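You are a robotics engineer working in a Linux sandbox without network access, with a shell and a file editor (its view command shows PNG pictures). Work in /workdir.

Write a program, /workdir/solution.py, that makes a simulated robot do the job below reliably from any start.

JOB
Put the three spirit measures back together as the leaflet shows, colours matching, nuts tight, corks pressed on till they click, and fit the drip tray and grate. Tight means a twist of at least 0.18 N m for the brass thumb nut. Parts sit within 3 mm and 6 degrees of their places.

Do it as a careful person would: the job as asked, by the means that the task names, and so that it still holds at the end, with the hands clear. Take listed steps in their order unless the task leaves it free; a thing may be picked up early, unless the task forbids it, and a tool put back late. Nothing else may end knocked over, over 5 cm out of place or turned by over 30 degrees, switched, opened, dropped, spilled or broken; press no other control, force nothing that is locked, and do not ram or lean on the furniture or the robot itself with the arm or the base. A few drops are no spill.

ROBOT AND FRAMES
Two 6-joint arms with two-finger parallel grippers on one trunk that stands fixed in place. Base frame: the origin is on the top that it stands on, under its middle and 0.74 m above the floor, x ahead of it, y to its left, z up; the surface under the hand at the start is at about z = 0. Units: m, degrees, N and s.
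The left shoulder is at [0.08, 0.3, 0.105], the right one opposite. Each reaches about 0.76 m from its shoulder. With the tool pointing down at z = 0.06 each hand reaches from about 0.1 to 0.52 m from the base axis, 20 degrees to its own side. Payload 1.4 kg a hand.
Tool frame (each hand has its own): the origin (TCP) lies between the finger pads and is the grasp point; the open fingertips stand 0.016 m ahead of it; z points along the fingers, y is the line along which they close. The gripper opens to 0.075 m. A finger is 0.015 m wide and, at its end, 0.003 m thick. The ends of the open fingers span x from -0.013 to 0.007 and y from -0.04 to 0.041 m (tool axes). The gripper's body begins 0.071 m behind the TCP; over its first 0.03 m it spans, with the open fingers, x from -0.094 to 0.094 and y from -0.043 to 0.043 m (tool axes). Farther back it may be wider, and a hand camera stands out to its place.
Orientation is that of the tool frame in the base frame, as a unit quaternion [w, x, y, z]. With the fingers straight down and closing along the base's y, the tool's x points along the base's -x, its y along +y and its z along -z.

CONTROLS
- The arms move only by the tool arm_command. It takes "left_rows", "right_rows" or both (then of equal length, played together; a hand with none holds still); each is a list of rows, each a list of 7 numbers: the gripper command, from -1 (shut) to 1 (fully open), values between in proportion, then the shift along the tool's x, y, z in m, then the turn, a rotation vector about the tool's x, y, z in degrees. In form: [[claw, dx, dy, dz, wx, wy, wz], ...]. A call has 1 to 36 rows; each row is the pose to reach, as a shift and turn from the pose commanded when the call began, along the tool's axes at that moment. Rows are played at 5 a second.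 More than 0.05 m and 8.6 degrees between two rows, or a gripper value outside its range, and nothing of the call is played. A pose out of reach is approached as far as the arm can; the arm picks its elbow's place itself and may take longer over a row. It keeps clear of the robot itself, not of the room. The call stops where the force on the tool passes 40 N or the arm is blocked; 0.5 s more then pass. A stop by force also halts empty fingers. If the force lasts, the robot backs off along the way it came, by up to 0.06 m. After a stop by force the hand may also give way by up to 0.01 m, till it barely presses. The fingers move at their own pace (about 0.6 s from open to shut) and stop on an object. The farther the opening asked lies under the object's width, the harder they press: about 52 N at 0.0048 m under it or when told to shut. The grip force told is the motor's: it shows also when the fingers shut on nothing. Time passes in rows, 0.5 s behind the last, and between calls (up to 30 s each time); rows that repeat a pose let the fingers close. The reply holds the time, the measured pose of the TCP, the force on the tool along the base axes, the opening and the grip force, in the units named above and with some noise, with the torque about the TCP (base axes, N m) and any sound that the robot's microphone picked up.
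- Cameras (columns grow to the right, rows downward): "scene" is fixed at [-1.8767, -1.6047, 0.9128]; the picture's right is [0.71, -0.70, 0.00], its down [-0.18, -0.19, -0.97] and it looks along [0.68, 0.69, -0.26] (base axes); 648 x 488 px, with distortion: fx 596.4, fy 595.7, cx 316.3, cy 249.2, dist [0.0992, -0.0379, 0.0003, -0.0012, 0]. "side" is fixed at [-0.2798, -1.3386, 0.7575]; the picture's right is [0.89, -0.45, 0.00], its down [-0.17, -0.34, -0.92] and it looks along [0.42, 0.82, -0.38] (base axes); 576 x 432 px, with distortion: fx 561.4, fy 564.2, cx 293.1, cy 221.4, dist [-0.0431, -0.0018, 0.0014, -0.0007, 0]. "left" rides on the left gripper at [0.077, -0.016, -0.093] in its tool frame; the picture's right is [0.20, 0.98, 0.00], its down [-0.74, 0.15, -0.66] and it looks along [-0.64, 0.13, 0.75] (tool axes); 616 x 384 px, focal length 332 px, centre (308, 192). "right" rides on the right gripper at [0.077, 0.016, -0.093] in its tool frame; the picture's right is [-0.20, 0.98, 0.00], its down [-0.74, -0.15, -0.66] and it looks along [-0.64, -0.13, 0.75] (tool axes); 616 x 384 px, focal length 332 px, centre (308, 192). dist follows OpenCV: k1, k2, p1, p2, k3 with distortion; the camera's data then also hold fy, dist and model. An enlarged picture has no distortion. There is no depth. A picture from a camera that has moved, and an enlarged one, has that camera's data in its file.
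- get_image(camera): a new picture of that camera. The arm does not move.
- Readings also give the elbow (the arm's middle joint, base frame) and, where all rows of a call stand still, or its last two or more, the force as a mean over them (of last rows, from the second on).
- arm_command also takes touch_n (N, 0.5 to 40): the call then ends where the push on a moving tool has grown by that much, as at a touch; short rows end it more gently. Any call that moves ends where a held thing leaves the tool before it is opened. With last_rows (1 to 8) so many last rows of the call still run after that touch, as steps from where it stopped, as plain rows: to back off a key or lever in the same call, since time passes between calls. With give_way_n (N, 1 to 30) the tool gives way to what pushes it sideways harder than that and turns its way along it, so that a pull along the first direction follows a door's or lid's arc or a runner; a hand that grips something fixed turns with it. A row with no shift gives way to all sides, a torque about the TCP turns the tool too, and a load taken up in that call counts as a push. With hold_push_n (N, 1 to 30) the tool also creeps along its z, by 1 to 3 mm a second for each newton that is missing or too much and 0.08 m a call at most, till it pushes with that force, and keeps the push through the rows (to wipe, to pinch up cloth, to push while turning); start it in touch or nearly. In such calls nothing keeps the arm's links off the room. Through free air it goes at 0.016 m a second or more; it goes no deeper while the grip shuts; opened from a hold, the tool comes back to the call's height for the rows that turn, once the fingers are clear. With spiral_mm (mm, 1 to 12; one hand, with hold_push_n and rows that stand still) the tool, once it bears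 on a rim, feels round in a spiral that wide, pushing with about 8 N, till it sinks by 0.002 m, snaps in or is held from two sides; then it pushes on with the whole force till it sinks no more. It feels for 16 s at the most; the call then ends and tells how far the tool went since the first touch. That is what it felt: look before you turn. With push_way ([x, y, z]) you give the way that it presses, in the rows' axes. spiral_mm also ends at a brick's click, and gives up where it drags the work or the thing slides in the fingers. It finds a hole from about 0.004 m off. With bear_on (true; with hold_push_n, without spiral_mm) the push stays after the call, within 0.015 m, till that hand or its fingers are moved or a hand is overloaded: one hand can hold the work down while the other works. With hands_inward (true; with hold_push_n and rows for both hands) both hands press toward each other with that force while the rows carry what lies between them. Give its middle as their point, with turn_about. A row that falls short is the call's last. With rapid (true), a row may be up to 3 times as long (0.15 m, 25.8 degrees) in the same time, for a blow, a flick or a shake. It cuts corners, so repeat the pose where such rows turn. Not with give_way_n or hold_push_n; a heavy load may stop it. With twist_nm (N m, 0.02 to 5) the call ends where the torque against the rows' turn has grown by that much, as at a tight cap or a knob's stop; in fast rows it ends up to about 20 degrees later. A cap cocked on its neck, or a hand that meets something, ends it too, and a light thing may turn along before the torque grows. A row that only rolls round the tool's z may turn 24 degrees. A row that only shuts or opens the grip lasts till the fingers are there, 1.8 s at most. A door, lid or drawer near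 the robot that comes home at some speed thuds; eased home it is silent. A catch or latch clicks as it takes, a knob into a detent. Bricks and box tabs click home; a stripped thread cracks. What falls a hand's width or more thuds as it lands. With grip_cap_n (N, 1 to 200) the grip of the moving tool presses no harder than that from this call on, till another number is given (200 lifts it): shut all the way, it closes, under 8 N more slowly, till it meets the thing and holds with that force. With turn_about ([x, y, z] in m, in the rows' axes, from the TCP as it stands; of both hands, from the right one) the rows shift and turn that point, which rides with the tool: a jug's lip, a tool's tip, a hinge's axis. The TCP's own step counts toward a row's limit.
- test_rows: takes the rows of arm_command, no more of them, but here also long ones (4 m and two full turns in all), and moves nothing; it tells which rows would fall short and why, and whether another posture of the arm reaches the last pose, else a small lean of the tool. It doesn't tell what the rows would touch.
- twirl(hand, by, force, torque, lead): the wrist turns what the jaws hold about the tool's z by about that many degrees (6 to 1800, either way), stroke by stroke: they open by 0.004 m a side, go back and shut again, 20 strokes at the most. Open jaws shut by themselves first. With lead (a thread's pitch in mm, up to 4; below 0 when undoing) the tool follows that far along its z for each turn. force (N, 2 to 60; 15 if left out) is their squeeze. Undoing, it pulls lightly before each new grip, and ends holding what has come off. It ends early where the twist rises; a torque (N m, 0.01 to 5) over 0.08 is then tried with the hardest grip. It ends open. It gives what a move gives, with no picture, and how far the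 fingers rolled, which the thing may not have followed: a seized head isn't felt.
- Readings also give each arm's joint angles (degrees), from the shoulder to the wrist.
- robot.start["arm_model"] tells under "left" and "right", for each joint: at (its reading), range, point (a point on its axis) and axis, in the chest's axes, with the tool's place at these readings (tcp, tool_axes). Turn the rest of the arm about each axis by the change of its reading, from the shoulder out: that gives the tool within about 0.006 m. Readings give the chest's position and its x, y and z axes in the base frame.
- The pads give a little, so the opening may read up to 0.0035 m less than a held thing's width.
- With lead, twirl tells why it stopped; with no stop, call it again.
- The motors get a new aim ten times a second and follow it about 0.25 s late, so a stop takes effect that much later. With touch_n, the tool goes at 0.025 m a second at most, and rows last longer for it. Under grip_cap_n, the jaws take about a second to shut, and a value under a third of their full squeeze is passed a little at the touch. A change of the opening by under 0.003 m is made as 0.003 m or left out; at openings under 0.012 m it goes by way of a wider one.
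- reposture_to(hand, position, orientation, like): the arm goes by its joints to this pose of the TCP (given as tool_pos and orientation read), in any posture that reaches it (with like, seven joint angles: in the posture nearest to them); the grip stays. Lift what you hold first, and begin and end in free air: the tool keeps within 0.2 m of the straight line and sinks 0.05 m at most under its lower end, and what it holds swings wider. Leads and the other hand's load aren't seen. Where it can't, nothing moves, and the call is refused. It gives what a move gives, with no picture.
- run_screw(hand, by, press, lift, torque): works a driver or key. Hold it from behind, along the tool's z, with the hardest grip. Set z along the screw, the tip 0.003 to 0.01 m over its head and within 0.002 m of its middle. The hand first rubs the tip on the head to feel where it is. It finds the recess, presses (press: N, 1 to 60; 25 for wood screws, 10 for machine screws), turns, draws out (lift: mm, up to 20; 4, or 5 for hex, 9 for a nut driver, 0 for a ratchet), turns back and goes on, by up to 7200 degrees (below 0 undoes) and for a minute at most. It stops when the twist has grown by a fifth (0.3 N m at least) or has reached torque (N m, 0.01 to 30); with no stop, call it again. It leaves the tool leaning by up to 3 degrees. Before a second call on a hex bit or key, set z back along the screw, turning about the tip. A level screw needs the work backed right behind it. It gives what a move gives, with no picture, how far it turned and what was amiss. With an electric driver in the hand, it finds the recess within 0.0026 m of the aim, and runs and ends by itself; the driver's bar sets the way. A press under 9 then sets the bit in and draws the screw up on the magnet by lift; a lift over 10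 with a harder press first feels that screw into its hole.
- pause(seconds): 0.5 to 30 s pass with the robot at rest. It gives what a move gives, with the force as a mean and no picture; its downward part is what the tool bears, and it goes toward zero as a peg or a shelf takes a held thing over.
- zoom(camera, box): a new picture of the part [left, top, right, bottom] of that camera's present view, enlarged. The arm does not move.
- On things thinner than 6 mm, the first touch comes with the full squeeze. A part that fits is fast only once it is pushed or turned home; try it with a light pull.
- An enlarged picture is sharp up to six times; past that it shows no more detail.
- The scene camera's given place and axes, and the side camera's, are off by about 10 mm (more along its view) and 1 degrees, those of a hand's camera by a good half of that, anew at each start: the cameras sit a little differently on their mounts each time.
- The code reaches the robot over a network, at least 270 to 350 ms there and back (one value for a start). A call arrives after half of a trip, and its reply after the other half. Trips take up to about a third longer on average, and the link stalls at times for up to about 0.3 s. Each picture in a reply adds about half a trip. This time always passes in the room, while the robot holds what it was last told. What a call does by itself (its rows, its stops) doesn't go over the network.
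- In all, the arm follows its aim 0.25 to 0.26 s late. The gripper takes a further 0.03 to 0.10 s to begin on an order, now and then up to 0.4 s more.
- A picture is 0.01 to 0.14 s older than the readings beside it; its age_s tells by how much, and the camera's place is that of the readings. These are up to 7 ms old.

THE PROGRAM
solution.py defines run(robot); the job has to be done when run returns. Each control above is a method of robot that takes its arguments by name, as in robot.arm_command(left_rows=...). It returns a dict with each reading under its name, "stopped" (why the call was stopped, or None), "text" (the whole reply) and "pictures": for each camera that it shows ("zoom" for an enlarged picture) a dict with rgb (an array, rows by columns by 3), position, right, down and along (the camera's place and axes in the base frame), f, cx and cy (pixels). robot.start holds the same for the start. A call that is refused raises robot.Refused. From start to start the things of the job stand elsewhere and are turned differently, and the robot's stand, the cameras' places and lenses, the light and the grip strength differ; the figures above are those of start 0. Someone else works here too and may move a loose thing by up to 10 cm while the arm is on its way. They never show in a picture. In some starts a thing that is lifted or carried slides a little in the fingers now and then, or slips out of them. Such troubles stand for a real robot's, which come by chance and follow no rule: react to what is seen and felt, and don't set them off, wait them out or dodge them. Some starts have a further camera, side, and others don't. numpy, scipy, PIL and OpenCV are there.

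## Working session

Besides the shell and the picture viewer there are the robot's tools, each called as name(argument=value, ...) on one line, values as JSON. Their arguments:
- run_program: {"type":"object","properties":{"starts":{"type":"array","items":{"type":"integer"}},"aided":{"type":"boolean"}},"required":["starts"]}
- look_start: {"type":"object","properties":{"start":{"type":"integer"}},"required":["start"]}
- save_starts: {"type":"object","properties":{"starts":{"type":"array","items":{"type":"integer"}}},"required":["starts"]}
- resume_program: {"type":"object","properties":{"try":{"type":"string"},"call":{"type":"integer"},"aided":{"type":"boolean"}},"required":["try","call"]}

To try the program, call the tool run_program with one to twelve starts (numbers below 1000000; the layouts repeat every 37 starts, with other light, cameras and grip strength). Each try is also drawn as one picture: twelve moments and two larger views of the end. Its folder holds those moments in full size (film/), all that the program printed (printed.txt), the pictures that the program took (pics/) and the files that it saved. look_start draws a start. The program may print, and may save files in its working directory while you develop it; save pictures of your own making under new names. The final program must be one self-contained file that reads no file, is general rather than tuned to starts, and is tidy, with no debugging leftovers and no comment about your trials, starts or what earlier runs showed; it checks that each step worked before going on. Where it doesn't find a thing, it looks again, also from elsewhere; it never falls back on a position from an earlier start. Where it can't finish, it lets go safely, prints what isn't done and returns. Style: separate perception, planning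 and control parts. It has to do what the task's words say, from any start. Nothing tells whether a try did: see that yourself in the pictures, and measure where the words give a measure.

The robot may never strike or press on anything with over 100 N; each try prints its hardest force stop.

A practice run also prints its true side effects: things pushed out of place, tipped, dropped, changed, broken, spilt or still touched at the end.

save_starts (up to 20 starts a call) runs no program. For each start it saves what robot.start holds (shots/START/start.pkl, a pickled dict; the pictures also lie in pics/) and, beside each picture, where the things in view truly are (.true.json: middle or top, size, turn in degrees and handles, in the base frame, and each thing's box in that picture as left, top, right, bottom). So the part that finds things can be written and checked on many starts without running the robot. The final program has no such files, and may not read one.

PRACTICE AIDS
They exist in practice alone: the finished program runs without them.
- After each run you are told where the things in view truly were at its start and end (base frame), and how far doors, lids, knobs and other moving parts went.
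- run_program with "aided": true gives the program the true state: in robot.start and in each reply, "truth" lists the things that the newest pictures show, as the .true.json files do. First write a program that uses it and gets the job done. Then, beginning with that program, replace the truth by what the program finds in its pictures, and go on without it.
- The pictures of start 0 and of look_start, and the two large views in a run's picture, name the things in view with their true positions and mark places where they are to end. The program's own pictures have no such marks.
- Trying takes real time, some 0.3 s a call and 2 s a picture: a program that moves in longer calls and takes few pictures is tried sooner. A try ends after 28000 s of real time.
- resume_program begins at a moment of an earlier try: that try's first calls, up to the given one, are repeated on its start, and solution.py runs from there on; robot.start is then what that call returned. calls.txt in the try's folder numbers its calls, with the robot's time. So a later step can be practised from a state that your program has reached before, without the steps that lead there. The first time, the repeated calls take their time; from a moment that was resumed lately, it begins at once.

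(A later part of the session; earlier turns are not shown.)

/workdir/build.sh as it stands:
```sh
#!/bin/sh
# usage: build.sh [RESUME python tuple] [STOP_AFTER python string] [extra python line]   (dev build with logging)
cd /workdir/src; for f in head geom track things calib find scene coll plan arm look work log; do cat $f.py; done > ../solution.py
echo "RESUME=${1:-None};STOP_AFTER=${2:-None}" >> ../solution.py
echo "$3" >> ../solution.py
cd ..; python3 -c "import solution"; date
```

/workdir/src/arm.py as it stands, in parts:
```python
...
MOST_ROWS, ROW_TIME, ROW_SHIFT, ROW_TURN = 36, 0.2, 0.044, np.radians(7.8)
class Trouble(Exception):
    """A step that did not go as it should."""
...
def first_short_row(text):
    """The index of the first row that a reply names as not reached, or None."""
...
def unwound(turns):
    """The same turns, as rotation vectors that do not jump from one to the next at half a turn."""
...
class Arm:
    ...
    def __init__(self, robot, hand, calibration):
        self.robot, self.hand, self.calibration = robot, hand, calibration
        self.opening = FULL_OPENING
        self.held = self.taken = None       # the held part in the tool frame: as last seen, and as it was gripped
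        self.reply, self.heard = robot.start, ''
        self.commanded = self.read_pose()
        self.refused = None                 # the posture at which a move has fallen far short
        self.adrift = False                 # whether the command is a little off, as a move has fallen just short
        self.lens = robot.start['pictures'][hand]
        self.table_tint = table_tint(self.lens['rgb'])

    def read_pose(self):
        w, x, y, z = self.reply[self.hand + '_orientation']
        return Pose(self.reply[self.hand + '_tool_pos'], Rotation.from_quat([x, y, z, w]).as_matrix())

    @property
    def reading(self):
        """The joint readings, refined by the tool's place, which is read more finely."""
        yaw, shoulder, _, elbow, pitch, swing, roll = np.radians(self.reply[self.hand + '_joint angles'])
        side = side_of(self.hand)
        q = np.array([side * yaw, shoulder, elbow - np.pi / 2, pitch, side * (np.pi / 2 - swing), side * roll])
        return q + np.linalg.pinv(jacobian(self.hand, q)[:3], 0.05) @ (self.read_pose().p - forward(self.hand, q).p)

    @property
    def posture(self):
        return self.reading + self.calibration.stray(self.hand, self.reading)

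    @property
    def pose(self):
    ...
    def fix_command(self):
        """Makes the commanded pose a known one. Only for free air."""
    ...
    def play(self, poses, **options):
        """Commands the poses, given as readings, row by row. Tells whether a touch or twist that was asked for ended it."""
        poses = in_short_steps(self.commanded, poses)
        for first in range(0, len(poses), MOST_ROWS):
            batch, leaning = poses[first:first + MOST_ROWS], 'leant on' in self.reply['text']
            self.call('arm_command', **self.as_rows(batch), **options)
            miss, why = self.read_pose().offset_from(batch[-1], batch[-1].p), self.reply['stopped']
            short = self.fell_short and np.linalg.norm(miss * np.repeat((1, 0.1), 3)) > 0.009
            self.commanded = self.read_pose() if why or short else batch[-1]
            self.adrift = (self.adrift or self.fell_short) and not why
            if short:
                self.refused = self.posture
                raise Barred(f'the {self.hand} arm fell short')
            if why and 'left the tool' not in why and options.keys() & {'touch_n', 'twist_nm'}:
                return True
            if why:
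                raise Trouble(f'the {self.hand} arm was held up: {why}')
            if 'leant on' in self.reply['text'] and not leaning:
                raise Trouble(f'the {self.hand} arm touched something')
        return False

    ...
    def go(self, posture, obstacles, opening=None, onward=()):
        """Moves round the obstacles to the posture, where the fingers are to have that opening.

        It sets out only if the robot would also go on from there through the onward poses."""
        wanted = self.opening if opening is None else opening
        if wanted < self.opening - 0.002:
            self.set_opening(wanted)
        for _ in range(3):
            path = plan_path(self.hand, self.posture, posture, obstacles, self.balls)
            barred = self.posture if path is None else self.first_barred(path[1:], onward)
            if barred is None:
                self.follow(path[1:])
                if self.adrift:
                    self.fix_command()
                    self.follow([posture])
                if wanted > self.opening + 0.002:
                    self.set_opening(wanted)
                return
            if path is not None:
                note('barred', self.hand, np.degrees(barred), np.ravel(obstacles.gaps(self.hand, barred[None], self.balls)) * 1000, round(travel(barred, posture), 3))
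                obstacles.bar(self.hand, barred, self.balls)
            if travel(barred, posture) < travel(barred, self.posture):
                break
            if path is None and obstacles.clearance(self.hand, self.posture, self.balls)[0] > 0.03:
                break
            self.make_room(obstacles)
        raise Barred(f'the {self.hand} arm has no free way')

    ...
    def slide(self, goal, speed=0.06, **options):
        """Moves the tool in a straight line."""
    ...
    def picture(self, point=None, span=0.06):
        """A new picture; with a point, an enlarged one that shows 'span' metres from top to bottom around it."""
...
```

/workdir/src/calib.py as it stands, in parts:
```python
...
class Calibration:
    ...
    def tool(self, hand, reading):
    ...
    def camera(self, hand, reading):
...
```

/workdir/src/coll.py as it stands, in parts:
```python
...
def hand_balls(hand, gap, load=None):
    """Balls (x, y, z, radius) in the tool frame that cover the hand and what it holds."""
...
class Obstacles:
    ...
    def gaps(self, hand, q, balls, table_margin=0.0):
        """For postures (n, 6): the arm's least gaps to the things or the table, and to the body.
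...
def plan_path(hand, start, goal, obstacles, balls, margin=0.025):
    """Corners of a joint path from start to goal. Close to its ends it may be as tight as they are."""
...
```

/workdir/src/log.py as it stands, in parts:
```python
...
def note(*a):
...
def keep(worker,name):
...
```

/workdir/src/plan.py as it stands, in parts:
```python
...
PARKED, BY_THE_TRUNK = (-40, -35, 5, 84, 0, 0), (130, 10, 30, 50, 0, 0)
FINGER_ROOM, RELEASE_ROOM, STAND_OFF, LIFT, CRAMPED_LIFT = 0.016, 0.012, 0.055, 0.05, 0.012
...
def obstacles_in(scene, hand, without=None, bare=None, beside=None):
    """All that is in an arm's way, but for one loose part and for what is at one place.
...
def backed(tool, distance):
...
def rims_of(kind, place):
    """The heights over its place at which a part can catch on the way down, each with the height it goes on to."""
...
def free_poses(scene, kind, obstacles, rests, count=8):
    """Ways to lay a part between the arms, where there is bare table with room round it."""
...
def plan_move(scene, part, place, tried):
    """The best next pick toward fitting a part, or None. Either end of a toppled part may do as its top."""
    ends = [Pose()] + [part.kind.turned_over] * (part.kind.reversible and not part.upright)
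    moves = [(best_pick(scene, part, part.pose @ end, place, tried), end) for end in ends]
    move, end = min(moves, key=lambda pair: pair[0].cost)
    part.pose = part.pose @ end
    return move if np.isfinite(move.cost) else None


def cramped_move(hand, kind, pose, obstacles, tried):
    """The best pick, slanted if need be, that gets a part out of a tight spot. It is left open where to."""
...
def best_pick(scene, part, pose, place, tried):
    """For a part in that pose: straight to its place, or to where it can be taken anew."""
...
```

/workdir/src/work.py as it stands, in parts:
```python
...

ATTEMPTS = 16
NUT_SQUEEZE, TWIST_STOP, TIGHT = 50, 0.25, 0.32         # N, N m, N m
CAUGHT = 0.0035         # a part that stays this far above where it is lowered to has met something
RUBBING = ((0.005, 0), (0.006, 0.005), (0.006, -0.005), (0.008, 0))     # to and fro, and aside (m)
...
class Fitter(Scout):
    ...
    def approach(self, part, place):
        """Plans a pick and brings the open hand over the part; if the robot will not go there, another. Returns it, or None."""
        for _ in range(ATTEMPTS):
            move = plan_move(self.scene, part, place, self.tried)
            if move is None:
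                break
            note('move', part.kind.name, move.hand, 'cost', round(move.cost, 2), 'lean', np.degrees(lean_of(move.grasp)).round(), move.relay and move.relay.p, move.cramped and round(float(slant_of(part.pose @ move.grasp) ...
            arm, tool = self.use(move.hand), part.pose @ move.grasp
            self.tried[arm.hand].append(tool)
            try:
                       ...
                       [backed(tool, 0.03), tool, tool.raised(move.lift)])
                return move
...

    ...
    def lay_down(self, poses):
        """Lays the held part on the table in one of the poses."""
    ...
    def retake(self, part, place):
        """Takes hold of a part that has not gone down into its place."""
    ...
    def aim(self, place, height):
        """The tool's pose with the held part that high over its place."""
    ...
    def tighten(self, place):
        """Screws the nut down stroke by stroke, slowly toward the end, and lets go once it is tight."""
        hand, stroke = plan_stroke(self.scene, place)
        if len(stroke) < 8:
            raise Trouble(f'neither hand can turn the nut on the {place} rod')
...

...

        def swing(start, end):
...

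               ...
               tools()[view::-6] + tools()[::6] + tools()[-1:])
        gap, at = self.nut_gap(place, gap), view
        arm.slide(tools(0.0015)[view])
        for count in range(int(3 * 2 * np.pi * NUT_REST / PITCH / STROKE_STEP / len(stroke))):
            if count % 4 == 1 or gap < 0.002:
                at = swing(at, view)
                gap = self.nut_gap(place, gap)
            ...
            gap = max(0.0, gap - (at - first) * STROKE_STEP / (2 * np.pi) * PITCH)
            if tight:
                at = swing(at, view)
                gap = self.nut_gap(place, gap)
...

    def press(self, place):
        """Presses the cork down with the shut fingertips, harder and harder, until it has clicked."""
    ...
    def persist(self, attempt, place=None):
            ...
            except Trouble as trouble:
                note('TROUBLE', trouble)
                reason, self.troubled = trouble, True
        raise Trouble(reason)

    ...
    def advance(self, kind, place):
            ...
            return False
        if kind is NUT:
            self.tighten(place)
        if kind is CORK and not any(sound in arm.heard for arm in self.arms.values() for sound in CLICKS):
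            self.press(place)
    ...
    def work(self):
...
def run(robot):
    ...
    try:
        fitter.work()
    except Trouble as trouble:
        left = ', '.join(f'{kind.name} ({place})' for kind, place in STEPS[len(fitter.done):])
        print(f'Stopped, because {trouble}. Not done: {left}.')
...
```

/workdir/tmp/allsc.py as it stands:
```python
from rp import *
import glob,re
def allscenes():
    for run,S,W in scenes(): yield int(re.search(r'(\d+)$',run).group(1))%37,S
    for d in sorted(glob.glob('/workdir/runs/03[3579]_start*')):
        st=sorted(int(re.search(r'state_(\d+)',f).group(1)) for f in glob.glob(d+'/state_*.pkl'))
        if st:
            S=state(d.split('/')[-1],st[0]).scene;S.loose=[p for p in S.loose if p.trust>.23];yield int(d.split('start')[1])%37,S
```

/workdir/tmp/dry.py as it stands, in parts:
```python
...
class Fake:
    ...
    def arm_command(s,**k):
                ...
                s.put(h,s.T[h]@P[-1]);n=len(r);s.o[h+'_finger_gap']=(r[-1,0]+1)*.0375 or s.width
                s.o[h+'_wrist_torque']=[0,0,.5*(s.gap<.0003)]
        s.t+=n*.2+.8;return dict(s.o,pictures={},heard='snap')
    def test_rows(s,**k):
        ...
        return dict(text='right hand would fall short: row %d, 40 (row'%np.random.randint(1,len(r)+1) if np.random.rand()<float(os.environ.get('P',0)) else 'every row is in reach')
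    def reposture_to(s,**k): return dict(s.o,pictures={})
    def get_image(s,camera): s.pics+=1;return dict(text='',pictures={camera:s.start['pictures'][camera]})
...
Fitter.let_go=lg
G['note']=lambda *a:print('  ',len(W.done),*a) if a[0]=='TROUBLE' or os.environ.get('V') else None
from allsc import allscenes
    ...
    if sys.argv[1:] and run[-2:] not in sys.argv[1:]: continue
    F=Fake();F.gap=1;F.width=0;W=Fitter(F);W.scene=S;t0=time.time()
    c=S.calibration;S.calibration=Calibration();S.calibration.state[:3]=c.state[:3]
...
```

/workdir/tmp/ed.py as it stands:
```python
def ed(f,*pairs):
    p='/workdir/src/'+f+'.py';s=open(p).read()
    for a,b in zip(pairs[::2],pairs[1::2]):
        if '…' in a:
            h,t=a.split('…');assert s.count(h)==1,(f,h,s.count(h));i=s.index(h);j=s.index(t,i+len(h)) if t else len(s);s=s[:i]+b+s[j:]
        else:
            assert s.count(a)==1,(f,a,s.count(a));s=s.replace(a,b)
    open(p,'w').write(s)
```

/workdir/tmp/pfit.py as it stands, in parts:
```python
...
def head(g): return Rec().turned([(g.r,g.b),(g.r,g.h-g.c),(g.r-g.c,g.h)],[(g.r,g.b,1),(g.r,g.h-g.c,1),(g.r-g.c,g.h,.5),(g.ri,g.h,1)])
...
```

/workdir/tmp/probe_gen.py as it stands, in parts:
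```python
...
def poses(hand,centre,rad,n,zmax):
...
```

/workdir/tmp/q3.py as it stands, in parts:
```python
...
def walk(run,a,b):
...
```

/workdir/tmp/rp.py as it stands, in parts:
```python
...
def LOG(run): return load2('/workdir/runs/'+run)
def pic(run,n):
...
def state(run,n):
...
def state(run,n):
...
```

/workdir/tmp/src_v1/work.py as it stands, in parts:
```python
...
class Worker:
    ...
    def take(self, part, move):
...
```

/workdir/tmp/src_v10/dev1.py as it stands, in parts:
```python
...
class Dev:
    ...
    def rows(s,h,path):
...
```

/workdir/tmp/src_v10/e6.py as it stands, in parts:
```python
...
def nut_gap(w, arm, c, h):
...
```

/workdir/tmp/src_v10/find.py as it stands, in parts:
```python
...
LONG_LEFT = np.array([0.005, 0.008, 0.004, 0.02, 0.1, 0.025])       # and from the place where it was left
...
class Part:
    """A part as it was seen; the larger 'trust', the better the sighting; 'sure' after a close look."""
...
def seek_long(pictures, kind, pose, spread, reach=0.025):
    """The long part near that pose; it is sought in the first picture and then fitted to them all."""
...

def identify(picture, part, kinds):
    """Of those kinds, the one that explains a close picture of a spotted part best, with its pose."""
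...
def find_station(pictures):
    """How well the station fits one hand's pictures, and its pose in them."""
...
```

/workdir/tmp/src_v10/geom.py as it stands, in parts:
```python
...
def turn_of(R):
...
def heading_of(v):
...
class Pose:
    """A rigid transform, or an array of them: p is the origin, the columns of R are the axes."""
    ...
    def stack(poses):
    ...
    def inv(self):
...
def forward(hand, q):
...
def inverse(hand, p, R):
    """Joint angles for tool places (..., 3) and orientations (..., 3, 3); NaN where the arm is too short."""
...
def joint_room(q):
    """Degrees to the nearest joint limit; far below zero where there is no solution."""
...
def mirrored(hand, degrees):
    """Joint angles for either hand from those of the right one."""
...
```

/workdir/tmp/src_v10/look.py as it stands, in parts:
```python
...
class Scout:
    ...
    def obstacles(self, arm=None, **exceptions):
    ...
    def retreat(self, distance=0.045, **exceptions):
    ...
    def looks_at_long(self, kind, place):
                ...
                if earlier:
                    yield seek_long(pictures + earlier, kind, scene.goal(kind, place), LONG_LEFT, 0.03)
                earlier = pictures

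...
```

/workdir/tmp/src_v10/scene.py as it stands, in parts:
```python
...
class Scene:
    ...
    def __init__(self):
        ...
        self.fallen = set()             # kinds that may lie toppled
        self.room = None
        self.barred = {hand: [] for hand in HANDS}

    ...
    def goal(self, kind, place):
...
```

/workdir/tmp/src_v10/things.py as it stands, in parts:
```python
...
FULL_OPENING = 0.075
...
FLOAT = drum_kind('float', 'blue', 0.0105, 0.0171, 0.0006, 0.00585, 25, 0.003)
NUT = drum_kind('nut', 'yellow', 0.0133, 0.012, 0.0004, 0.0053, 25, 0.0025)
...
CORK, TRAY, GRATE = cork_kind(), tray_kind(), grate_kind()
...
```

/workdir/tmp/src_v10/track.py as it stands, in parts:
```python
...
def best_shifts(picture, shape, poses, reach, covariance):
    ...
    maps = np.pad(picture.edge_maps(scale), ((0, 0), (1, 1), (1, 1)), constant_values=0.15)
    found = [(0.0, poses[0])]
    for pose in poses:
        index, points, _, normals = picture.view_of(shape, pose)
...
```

View /workdir/tmp/m.png

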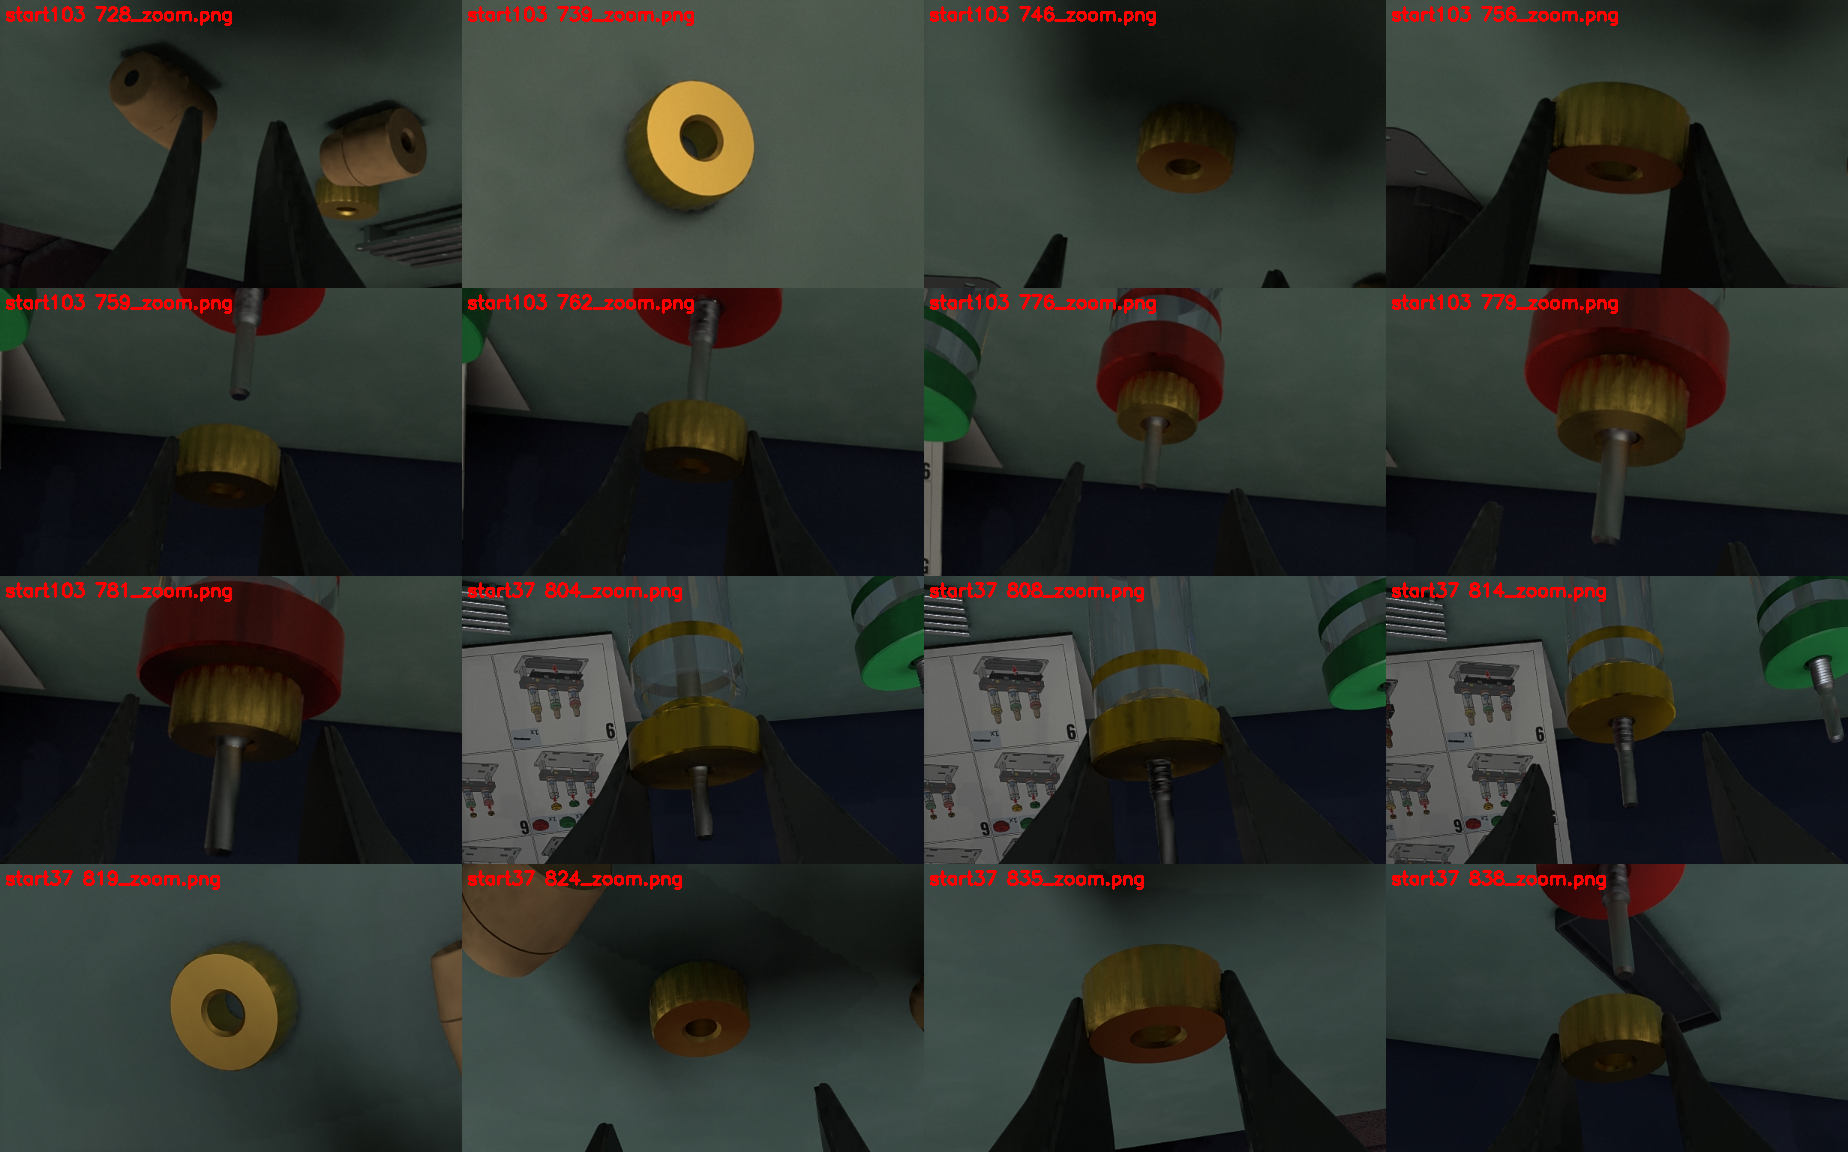

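```bash
cd /workdir/tmp; cp -r ../src src_v11; cat > e1.py <<'E'
from ed import ed
ed('arm',
"        self.adrift = False                 # whether the command is a little off, as a move has fallen just short\n",
"        self.adrift = False                 # whether a move has ended early, so that the command is only roughly known\n",
"            self.adrift = (self.adrift or self.fell_short) and not why\n", "            self.adrift = self.adrift or self.fell_short or bool(why)\n",
"    def as_rows(self, poses, written=np.array):…    def play(", '''    def renew_command(self, obstacles, tolerance):
        """Fixes the command if it has drifted off the tool and the arm has room. Tells whether it did."""
        if not self.adrift and np.linalg.norm(self.read_pose().p - self.commanded.p) < tolerance:
            return False
        if joint_room(self.reading) < 1.5 or obstacles.gaps(self.hand, self.posture[None], self.balls)[1][0] < 0.015:
            return False
        try:
            self.fix_command()
        except Trouble:
            return False
        return True

    def as_rows(self, poses, unwind=False):
        claw, steps = 2 * self.opening / FULL_OPENING - 1, self.commanded.inv() @ Pose.stack(poses)
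        turns = unwound(turn_of(steps.R)) if unwind else turn_of(steps.R)
        return {self.hand + '_rows': np.c_[np.full(len(poses), claw), steps.p, np.degrees(turns)].tolist()}

''',
"        try:\n            short = first_short_row(self.robot.test_rows(…        except self.robot.Refused:\n            return None", '''        rows = self.as_rows(list(forward(self.hand, readings)), unwind=True)
        try:
            short = first_short_row(self.robot.test_rows(**rows)['text'])
''',
"                if self.adrift:\n                    self.fix_command()\n", "                if self.renew_command(obstacles, 0.007):\n",
"        wanted = self.opening if opening is None else opening\n", "        self.renew_command(obstacles, 0.005)\n        wanted = self.opening if opening is None else opening\n",
"    @property\n    def fell_short(self):", '''    @property
    def time(self):
        return self.reply['time_s']

    @property
    def fell_short(self):''',
)
ed('track',
"            x, y, z = (picture.camera.inv() @ points).T[:, None]…            found.append((score.max()", '''            local, weights = (picture.camera.inv() @ points).T[:, None].astype(np.float32), shape.rows[index, 7].astype(np.float32)
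            bins = np.round(np.arctan2(normals[:, 1], normals[:, 0]) * 8 / np.pi).astype(np.int32) % 8
            batches = np.array_split(steps, 1 + len(grid) * len(index) // 60000, axis=1)
            score = np.concatenate([edginess(local + batch, bins) @ weights for batch in batches]) * liking / (weights.sum() + 10)
''',
"    found = [(0.0, poses[0])]\n", '''
    def edginess(points, bins):
        zoom = np.float32(scale * picture.f) / points[2].clip(0.01)
        u, v = ((along * zoom + np.float32((middle + 0.5) * scale + 1)).clip(0, size - 1).astype(np.int32)
                for along, middle, size in zip(points[:2], picture.centre, maps.shape[:0:-1]))
        return maps.take((bins * maps.shape[1] + v) * maps.shape[2] + u)

    found = [(0.0, poses[0])]
''')
ed('scene',"        self.room = None\n","        self.wrong_top = np.zeros(3)    # where the face of a nut on its edge looks that is not to be on top\n        self.room = None\n")
ed('plan',
"    moves = [(best_pick(scene, part, part.pose @ end, place, tried), end) for end in ends]\n",
"    if part.kind is NUT:\n        ends = [end for end in ends if (part.pose @ end).R[:, 2] @ scene.wrong_top < 0.5]\n"
"    moves = [(best_pick(scene, part, part.pose @ end, place, tried), end) for end in ends]\n")
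ed('look',
"                    yield seek_long(pictures + earlier, kind, scene.goal(kind, place), LONG_LEFT, 0.03)\n",
"                    yield seek_along(pictures + earlier, kind, scene.goal(kind, place))\n")
ed('find',"def identify(picture, part, kinds):", '''def seek_along(pictures, kind, goal):
    """The long part that has been left at its goal, or has been pushed along and rides on what is at its end."""
    part = seek_long(pictures, kind, goal, LONG_LEFT, 0.03)
    if part.trust > 0.55:
        return part
    others = [seek_long(pictures, kind, goal @ Pose((0, y, 0.006)), LONG_LEFT * (1, 1.5, 1, 2, 1, 2), 0.03) for y in (-0.04, 0.04)]
    return max([part] + others, key=lambda option: option.trust - 0.1 * (option is not part))


def identify(picture, part, kinds):''')
ed('work',
"ATTEMPTS = 16\n", "ATTEMPTS, TIME_LIMIT = 16, 3250                         # for each step; for the job (s)\n",
"CAUGHT = 0.0035", "MOST_SLOW_STROKES = 12  # with a nut down on its head\nCAUGHT = 0.0035",
'''        """Screws the nut down stroke by stroke, slowly toward the end, and lets go once it is tight."""''',
'''        """Screws the nut down stroke by stroke, slowly toward the end, and lets go once it is tight.

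        Tells whether it came tight; if not, it spins on its head."""''',
"        gap, at = self.nut_gap(place, gap), view\n", "        gap, at, slow_strokes = self.nut_gap(place, gap), view, 0\n",
"            if tight:\n…    def press(", '''            slow_strokes += slow
            if tight or slow_strokes > MOST_SLOW_STROKES:
                at, twist = swing(at, view), arm.twist
                gap = self.nut_gap(place, gap)
                if gap < 0.001:
                    self.retreat(bare=place)
                    return tight
        raise Trouble(f'the nut on the {place} rod does not go down')

    def turn_over(self, place):
        """Takes a nut that has not caught the thread off its rod and stands it on its edge, to go on the other way up."""
        scene = self.scene
        self.retake(Part(NUT, scene.goal(NUT, place)), place)
        self.arm.slide(self.aim(place, rims_of(NUT, place)[0][0] + 0.014))
        self.lay_down(free_poses(scene, NUT, self.obstacles(), NUT.rests[1:]))
        scene.wrong_top = scene.loose[-1].pose.R[:, 2]

''',
"at, twist = swing(at, view), arm.twist", "at = swing(at, view)",
"        if kind is NUT:\n            self.tighten(place)\n", "        if kind is NUT and not self.tighten(place):\n            self.turn_over(place)\n            return False\n",
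"        for _ in range(ATTEMPTS):\n            try:\n                if self.troubled:", "        for _ in range(ATTEMPTS):\n            if self.arm.time > TIME_LIMIT:\n                raise Trouble('the job has taken too long')\n            try:\n                if self.troubled:",
"                note('TROUBLE', trouble)\n", "                note('TROUBLE', trouble)\n                print(f'At {self.arm.time:.0f} s {trouble}.')\n",
"        fitter.work()\n", "        fitter.work()\n        print('All parts are fitted, the nuts are tight and the corks have clicked.')\n",
)
E
python3 e1.py; cd ..; ./build.sh; cd tmp
for f in ../runs/039_start{77,61,100,67,37,39,41,42,44}/notes.txt; do awk '/strokes/{if(n)printf "%d/%d ",s,n; s=0;n=0} / turned /{n++; if($5<1.2)s++} END{printf "%d/%d; ",s,n}' $f; done; echo
cat > t99.py <<'E'
from rp import *
import time
W=state('039_start99',306);S=W.scene;S.wrong_top=np.zeros(3)
part=min([p for p in S.loose if p.kind is FLOAT],key=lambda p:np.linalg.norm(p.middle-(.026,.182,0)));part.pose=Pose((.026,.182,0))
print([(p.kind.name,p.middle.round(3)) for p in S.loose if np.linalg.norm(p.middle-part.middle)<.16])
ob=obstacles_in(S,'right',part);m=cramped_move('right',FLOAT,part.pose,ob,[]);tool=part.pose@m.grasp
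t=backed(tool,STAND_OFF);q=inverse('right',t.p,t.R);b=hand_balls('right',.037);ob=obstacles_in(S,'right')
print(m.cost,np.degrees(q).round(),ob.gaps('right',q[None],b),ob.gaps('right',inverse('right',tool.p,tool.R)[None],b))
for mg in (.012,.005):
    t0=time.time();p=plan_path('right',mirrored('right',PARKED),q,ob,b,mg);print(mg,p and len(p),time.time()-t0,flush=True)
E
cat > t61.py <<'E'
from rp import *
import resource,time
L=LOG('039_start61');ns=[n for n in range(1708,1733) if 'view' in L[n-1]];print(ns)
for a in (3,9):
    ps=[pic('039_start61',n) for n in ns[a:a+3]+ns[a-3:a]];S=ps[0].scene;t0=time.time()
    p=seek_along(ps,GRATE,S.goal(GRATE,'front'));print(p.middle,p.trust,time.time()-t0)
L=LOG('039_start61');ps=[pic('039_start61',n) for n in range(10,60) if 'view' in L[n-1] and L[n-1]['name']=='get_image' and L[n-1]['view']['hand']=='right'][:7]
r=lambda:resource.getrusage(0).ru_maxrss//1024
a=r();t0=time.time();f=find_station(ps);print(f[0],f[1].p,a,r(),time.time()-t0)
E
export OMP_NUM_THREADS=1; (timeout 50 python3 t99.py > d1.txt 2>&1 & timeout 50 python3 t61.py > d2.txt 2>&1; wait); cat d1.txt d2.txt
```

```text
0/2 3/18 4/18 4/18; 2/17 2/18 4/20; 4/18 4/18 5/18; 3/18 4/18 4/20; 4/18 4/18 4/20; 4/18 4/18 4/19; 2/17 3/18 5/19; 4/18 4/18 3/18; 0/1 3/18 3/18 4/18; 
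[('red tube', array([0.021, 0.11 , 0.026])), ('float', array([0.026, 0.182, 0.009]))]
10.040757345006675 [96. 13. 23. 14. -9. 27.] (array([0.0063]), array([-0.0023])) (array([0.0041]), array([-0.0007]))
0.012 3 2.3188629150390625
0.005 5 1.2446937561035156
[1712, 1713, 1714, 1717, 1718, 1719, 1725, 1726, 1727, 1730, 1731, 1732]
[ 0.2676 -0.2575  0.0234] 0.4904481295108394 6.117924213409424
[ 0.266  -0.2412  0.0276] 0.500663187504844 6.1384077072143555
0.8145265878214731 [ 0.3469 -0.2637  0.0016] 200 242 4.606417417526245
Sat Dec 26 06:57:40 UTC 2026
```

```bash
cd /workdir/tmp; for s in 77 100 67 37 39 41 42 44; do echo $s $(grep -h "check tray\|check grate" ../runs/039_start$s/notes.txt | tail -3 | awk '{print $3,$NF}'); done
cat > t61.py <<'E'
from rp import *
L=LOG('039_start61');ns=[1712, 1713, 1714, 1717, 1718, 1719, 1725, 1726, 1727, 1730, 1731, 1732]
for a in (3,9):
    ps=[pic('039_start61',n) for n in ns[a:a+3]+ns[a-3:a]];S=ps[0].scene;g=S.goal(GRATE,'front')
    for y in (-.04,.04):
        p=seek_long(ps,GRATE,g@Pose((0,y,.008)),LONG_LEFT*(1.5,1.5,1,3,1,3),.03);print(a,y,p.middle,np.degrees(heading_of(p.pose.R[:,0])),p.trust,flush=True)
E
cat > e1.py <<'E'
from ed import ed
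ed('arm',"            path = plan_path(self.hand, self.posture, posture, obstacles, self.balls)\n",
"            paths = (plan_path(self.hand, self.posture, posture, obstacles, self.balls, margin) for margin in PATH_MARGINS)\n            path = next(filter(None, paths), None)\n",
"MOST_ROWS, ROW_TIME, ROW_SHIFT, ROW_TURN = 36, 0.2, 0.044, np.radians(7.8)\n","MOST_ROWS, ROW_TIME, ROW_SHIFT, ROW_TURN = 36, 0.2, 0.044, np.radians(7.8)\nPATH_MARGINS = (0.025, 0.012)       # as a rule, and where there is no such way\n")
ed('coll',"balls, margin=0.025):","balls, margin):")
ed('work',"MOST_SLOW_STROKES = 12","MOST_SLOW_STROKES = 10")
E
python3 e1.py; cd ..; ./build.sh; cd tmp
sed -e 's/^s.o\[h.*//' -e "s/s.o\[h+'_wrist_torque'\]=\[0,0,.5\*(s.gap<.0003)\]/s.o[h+'_wrist_torque']=[0,0,.5*(s.gap<.0003)*(W.scene.wrong_top.any())];s.o['time_s']=s.t/2/" -e "s/F=Fake();/S.wrong_top=np.zeros(3);F=Fake();/" -e "s/if a\[0\]=='TROUBLE' or/if a[0] in ('TROUBLE','retake','laid') or/" -e "s/^G\['identify'\].*/G['identify']=lambda p,part,kinds:Part(part.kind,part.pose,.8);G['seek_along']=lambda p,k,g:Part(k,g,.8)/" -e "s/def reposture_to(s,\*\*k): return/def reposture_to(s,**k): return/" dry.py > dry2.py
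export OMP_NUM_THREADS=1; (timeout 60 python3 t61.py > d1.txt 2>&1 & timeout 75 python3 dry2.py 00 > d2.txt 2>&1; wait); cat d1.txt d2.txt | cut -c1-200
```

```text
77 tray 0.58 grate 0.75
100 grate 0.67 grate 0.73 grate 0.68
67 tray 0.61 grate 0.78
37 tray 0.67 grate 0.73
39 tray 0.62 tray 0.61 grate 0.73
41 tray 0.59 grate 0.75
42 tray 0.6 grate 0.71
44 grate 0.5 grate 0.7 grate 0.71
3 -0.04 [ 0.2651 -0.2649  0.0258] 2.785533857750842 0.4827675419693574
3 0.04 [ 0.2671 -0.2153  0.0284] -0.20463637689310926 0.5536836832028365
9 -0.04 [ 0.27   -0.3078  0.0239] -1.1257031670094761 0.4588282444268815
9 0.04 [ 0.2679 -0.2186  0.0272] -0.4465222909650589 0.44299786007646696
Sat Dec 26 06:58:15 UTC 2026sed: -e expression #2, char 145: unknown option to 's'
```

```bash
cd /workdir; cat > final.py <<'E'
import re,ast,sys
s=''.join(open('/workdir/src/%s.py'%f).read() for f in 'head geom track things calib find scene coll plan arm look work'.split())
s=''.join(l for l in s.splitlines(True) if not re.match(r'\s*(note\(|keep\(|x = .*; note\()',l))
assert 'note(' not in s and 'keep(' not in s and 'truth' not in s
open('/workdir/tmp/final.py','w').write(s)
t=ast.parse(s)
names=[n.id for n in ast.walk(t) if isinstance(n,ast.Name) and isinstance(n.ctx,ast.Load)]+[n.attr for n in ast.walk(t) if isinstance(n,ast.Attribute) and isinstance(n.ctx,ast.Load)]
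for f in ast.walk(t):
    if isinstance(f,(ast.FunctionDef,ast.ClassDef)) and f.name not in names and not f.name.startswith('__') and f.name!='run': print('unused def',f.name)
    if isinstance(f,ast.FunctionDef):
        st={n.id for n in ast.walk(f) if isinstance(n,ast.Name) and isinstance(n.ctx,ast.Store)}|{a.arg for a in f.args.args};ld={n.id for n in ast.walk(f) if isinstance(n,ast.Name) and isinstance(n.ctx,ast.Load)}
        if st-ld-{'_','self'}: print('unused in',f.name,st-ld-{'_','self'})
for n in t.body:
    if isinstance(n,ast.Assign):
        for m in ast.walk(n):
            if isinstance(m,ast.Name) and isinstance(m.ctx,ast.Store) and m.id not in names: print('unused const',m.id)
import builtins
known=set(dir(builtins))|{n.id for n in ast.walk(t) if isinstance(n,ast.Name) and isinstance(n.ctx,ast.Store)}|{n.name for n in ast.walk(t) if isinstance(n,(ast.FunctionDef,ast.ClassDef,ast.ExceptHandler))}|{n.arg for n in ast.walk(t) if isinstance(n,ast.arg)}|{'np','cv2','re','copy','itertools','ndimage','Rotation'}
print('undefined',{n.id for n in ast.walk(t) if isinstance(n,ast.Name)}-known)
L=s.splitlines();print(len(L),[(w,sum(len(l)>w for l in L)) for w in (120,125,130,135)])
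if sys.argv[1:]:
    for i,l in enumerate(L,1):
        if len(l)>int(sys.argv[1]): print(i,l)
E
python3 final.py 130
```

```text
unused in refine {'pixels'}
unused in view_from {'cost'}
unused in watch {'cost'}
undefined set()
3046 [(120, 83), (125, 47), (130, 20), (135, 5)]
407             local, weights = (picture.camera.inv() @ points).T[:, None].astype(np.float32), shape.rows[index, 7].astype(np.float32)
634     profile = [(0.015, 0), (0.015, 0.002), (0.0152, 0.004), (0.0152, 0.0075), (0.02145, 0.0075), (0.02145, 0.0194), (0.0209, 0.02)]
948     pixels = picture.project(pose @ (kind.hull + grow * unit(kind.hull - kind.middle) + grow * np.sign(kind.hull) * (not kind.round)))
1001     others = [seek_long(pictures, kind, goal @ Pose((0, y, 0.006)), LONG_LEFT * (1, 1.5, 1, 2, 1, 2), 0.03) for y in (-0.04, 0.04)]
1012         return [fit_part(picture, kind, resting(rest, part.middle, yaw), 0.02 + kind.height / 4, turns=range(-40, 41, 10) if lying else (0,))
1080             options += [fit_part(picture, kind, resting_at(picture, pixel, kind, kind.rests[1], yaw), 0.03, turns=range(-25, 26, 10))
1162         part.trust *= picture.shows(picture.project(part.pose @ part.kind.cells)).mean() * lies_free(picture, part.kind, part.pose)
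1172             found.append(best(picture, [seek_long([picture], kind, pose, LONG_RESTING * (1, 2, 1, 1, 1, 2), 0.03) for pose in poses]))
1336         return sorted(parts, key=lambda part: (part.kind is not kind, 0.5 * np.linalg.norm(part.middle - self.station.p) - part.trust))
1457         return np.minimum((self.body.distance(centres) - radii).min(1), own_clearance(hand, q, centres[:, :len(balls)], balls[:, 3]))
1580     things.add_box(station, np.subtract(PLATE_LOW, (0, 0, 0.01)), (*PLATE_HIGH[:2], PLATE_HIGH[2] if bare == 'front' else RIB_TOP))
1702     return sum(1.5 * np.exp(-(np.linalg.norm(tools.p - tool.p, axis=-1) / 0.04) ** 2 - (3 - (tools.R * tool.R).sum((-2, -1))) / 0.15)
1812         cost = strain(hand, stages, obstacles, 0.0) + strain(hand, stages[:1], obstacles, FULL_OPENING) + lean ** 2 + (tools.R[:, :, 0] @ up) ** 2
1881             options.append((obstacles.clearance(hand, q, balls, 0.02).clip(None, 0.006).mean() - 0.001 * upward, tool.shifted(way)))
2348         posture, cost = view_posture(arm.hand, point, arm.posture, obstacles, distance, elevation, heading_of(side) + turn, length=length)
2357             posture, cost = view_posture(watcher.hand, point, watcher.posture, obstacles, 0.28, elevation, across=unit(self.arm.eye - point))
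2475         picture = (self.side_picture if aside else self.arm.picture)(goal.raised(height) @ kind.middle, span or span_for(kind) + 0.04)
2476         scene.locate_station([picture.without(np.vstack([goal @ kind.hull, goal.raised(height) @ kind.hull]), grow=0.002)], goal.p)
2752         rows = [stage(values, landed - 0.0015) for before, after in zip(stages, stages[1:]) for values in np.linspace(before, after, 5)[1:]]
3030         for action in (lambda: (self.arm.held or self.troubled) and self.recover(place), lambda: self.arm.held and self.set_down(),
```

```bash
cd /workdir; ls src; cat tmp/ed.py; cat tmp/dry.py; grep -n "pixels" src/track.py | head; grep -n "cost" src/look.py; grep -n "trust" src/work.py src/look.py
```

```text
arm.py
calib.py
coll.py
dev0.py
dev1.py
dev2.py
e1.py
e2.py
e3.py
e4.py
e5.py
e6.py
e7.py
e8.py
e9.py
find.py
geom.py
head.py
kin.py
log.py
look.py
plan.py
scene.py
things.py
track.py
work.py
def ed(f,*pairs):
    p='/workdir/src/'+f+'.py';s=open(p).read()
    for a,b in zip(pairs[::2],pairs[1::2]):
        if '…' in a:
            h,t=a.split('…');assert s.count(h)==1,(f,h,s.count(h));i=s.index(h);j=s.index(t,i+len(h)) if t else len(s);s=s[:i]+b+s[j:]
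        else:
            assert s.count(a)==1,(f,a,s.count(a));s=s.replace(a,b)
    open(p,'w').write(s)
"control flow on a kinematic stand-in with perception stubbed out"
import sc,time,traceback
from sc import *
G=Fitter.fit.__globals__
class Fake:
    class Refused(Exception): pass
    def __init__(s):
        s.start=pickle.load(open('/workdir/shots/0/start.pkl','rb'))
        s.o={k:v for k,v in s.start.items() if k!='pictures'};s.o['text']='';s.o['stopped']=None;s.t=0;s.pics=0;s.T={};s.calls=0
        for h in HANDS: s.put(h,forward(h,mirrored(h,PARKED)))
        s.start=dict(s.o,pictures=s.start['pictures'])
    def put(s,h,T):
        s.T[h]=T;s.o[h+'_tool_pos']=T.p;s.o[h+'_orientation']=Rotation.from_matrix(T.R).as_quat(scalar_first=True)
        q=np.degrees(inverse(h,T.p,T.R));k=side_of(h);s.o[h+'_joint angles']=[k*q[0],q[1],0,q[2]+90,q[3],90-k*q[4],k*q[5]]
    def arm_command(s,**k):
        s.calls+=1
        for h in HANDS:
            if h+'_rows' in k:
                r=np.array(k[h+'_rows']);assert np.isfinite(r).all() and len(r)<=36
                P=[Pose()]+[Pose(x[1:4],turn_by(np.radians(x[4:]))) for x in r]
                for a,b in zip(P,P[1:]):
                    x=b.offset_from(a,a.p);assert np.linalg.norm(x[:3])<.05 and np.degrees(np.linalg.norm(x[3:]))<8.6,x
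                s.put(h,s.T[h]@P[-1]);n=len(r);s.o[h+'_finger_gap']=(r[-1,0]+1)*.0375 or s.width
                s.o[h+'_wrist_torque']=[0,0,.5*(s.gap<.0003)]
        s.t+=n*.2+.8;return dict(s.o,pictures={},heard='snap')
    def test_rows(s,**k):
        r=np.array(list(k.values())[0]);assert np.isfinite(r).all() and len(r)<=36;s.calls+=1
        return dict(text='right hand would fall short: row %d, 40 (row'%np.random.randint(1,len(r)+1) if np.random.rand()<float(os.environ.get('P',0)) else 'every row is in reach')
    def reposture_to(s,**k): return dict(s.o,pictures={})
    def get_image(s,camera): s.pics+=1;return dict(text='',pictures={camera:s.start['pictures'][camera]})
    def zoom(s,camera,box): s.pics+=1;return dict(text='',pictures={'zoom':s.start['pictures'][camera]})
G['dead_band']=lambda h,q:np.zeros(6)
G['fit_part']=lambda p,k,pose,*a,**kw:Part(k,pose,.8)
G['identify']=lambda p,part,kinds:Part(part.kind,part.pose,.8)
G['fit_shape']=lambda ps,sh,g,*a,**k:Fit(g,g.p,np.eye(6),.8,500)
G['seek_long']=lambda ps,k,pose,*a:Part(k,pose,.8)
G['seek_round']=lambda p,k,pose:Part(k,pose,.8)
G['likeness']=lambda *a:.8
Scene.locate_station=lambda *a:True;Scene.take_in=lambda *a:None;Room.take_in=lambda *a:None
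_g=Fitter.grip
def grip(w,part,move): F.width=float(part.kind.width_in(move.grasp));_g(w,part,move)
Fitter.grip=grip
_n=Fitter.nut_gap
def ng(w,place,guess): F.gap=_n(w,place,guess);F.width=.025;return F.gap
Fitter.nut_gap=ng
_p=Fitter.put_on
def po(w,place):
    _p(w,place)
_l=Fitter.let_go
def lg(w,**k):
    _l(w,**k)
    for a in w.arms.values(): a.heard=''
Fitter.let_go=lg
G['note']=lambda *a:print('  ',len(W.done),*a) if a[0]=='TROUBLE' or os.environ.get('V') else None
from allsc import allscenes
for run,S in allscenes():
    run='%02d'%run
    if sys.argv[1:] and run[-2:] not in sys.argv[1:]: continue
    F=Fake();F.gap=1;F.width=0;W=Fitter(F);W.scene=S;t0=time.time()
    c=S.calibration;S.calibration=Calibration();S.calibration.state[:3]=c.state[:3]
    for a in W.arms.values(): a.calibration=S.calibration
    for kind,place in STEPS:
        if not any(p.kind is kind for p in S.loose): S.fitted.append((kind,place));W.done.append(0);continue
        try: W.persist(lambda:W.advance(kind,place),place)
        except Trouble as e: print('gave up',kind.name,place,e);W.arm.held=None;W.troubled=False
        W.done.append(0);F.gap=1;W.tried,S.barred=({h:[] for h in HANDS} for _ in range(2))
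    W.finish();print(run,'t',round(F.t),'calls',F.calls,'pics',F.pics,'cpu',round(time.time()-t0))
121:    def ray(self, pixels):
122:        xy = (np.asarray(pixels, float) - self.centre) / self.f
125:    def on_level(self, pixels, z):
126:        ray = self.ray(pixels)
129:    def shows(self, pixels, border=3):
130:        """Which of the pixels lie in the picture and clear of the hand."""
131:        inside = ((pixels >= border) & (pixels <= self.size - 1 - border)).all(-1)
132:        u, v = np.clip(pixels, 0, self.size - 1).round().astype(int).T
140:            pixels = np.clip(self.centre + self.f * local[:, :2] / local[:, 2:], -2e4, 2e4)
141:            hull = cv2.convexHull(pixels.round().astype(np.int32))
111:        posture, cost = view_posture(arm.hand, point, arm.posture, obstacles, distance, elevation, heading_of(side) + turn, length=length)
112:        note('view', arm.hand, turn, round(cost, 1))
121:            posture, cost = view_posture(watcher.hand, point, watcher.posture, obstacles, 0.28, elevation, across=unit(self.arm.eye - point))
122:            note('watch', round(cost, 1))
src/work.py:51:            if seen.trust < 0.55:
src/work.py:52:                seen = max(seen, seek_round(scene.without_station(picture), kind, part.pose), key=lambda part: part.trust)
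src/work.py:53:        note('take', kind.name, arm.hand, (seen.middle - part.middle) * 1000, round(seen.trust, 2))
src/work.py:54:        if seen.trust > 0.45:
src/work.py:107:        shift = (seen.middle - planned @ part.kind.middle) * (seen.trust > 0.3)
src/work.py:108:        note('tip', shift * 1000, round(seen.trust, 2))
src/work.py:153:            if part.trust < 0.55:
src/look.py:153:        scene, credible, part.sure = self.scene, part.sure or part.trust > 0.55, False
src/look.py:163:            note('inspect', part.kind.name, '->', seen.kind.name, seen.middle, seen.pose.R[:, 2], round(seen.trust, 2))
src/look.py:164:            if seen.trust > (0.42 if seen.kind in TUBES.values() else 0.5):
src/look.py:237:        x = seen.pose.offset_from(part.pose, part.middle); note('  aside', x[:3] * 1000, np.degrees(x[3:]), round(seen.trust, 2), located)
src/look.py:238:        if located and seen.trust > 0.4:
src/look.py:277:            note('check', kind.name, place, np.array(scene.misfit(part, place)) * (1000, 1000, 57.3), scene.offset(part, place).p * 1000, round(part.trust, 2))
src/look.py:278:            if part.trust > 0.5 and scene.sits_right(part, place):
src/look.py:281:            if look > 0 and sum(part.trust > 0.55 for part in seen) > 1:
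src/look.py:283:        return max((part for part in seen if part.trust > 0.4), key=lambda part: part.trust, default=None)
src/look.py:291:        note('  gap', np.array([(nut.pose.p - goals[0].p)[2], (head.pose.p - goals[1].p)[2]]) * 1000, round(nut.trust, 2), round(head.trust, 2))
src/look.py:292:        if nut.trust < 0.35:
src/look.py:294:        return (nut.pose.p - goals[0].p)[2] - (head.pose.p - goals[1].p)[2] * (head.trust > 0.35)
```

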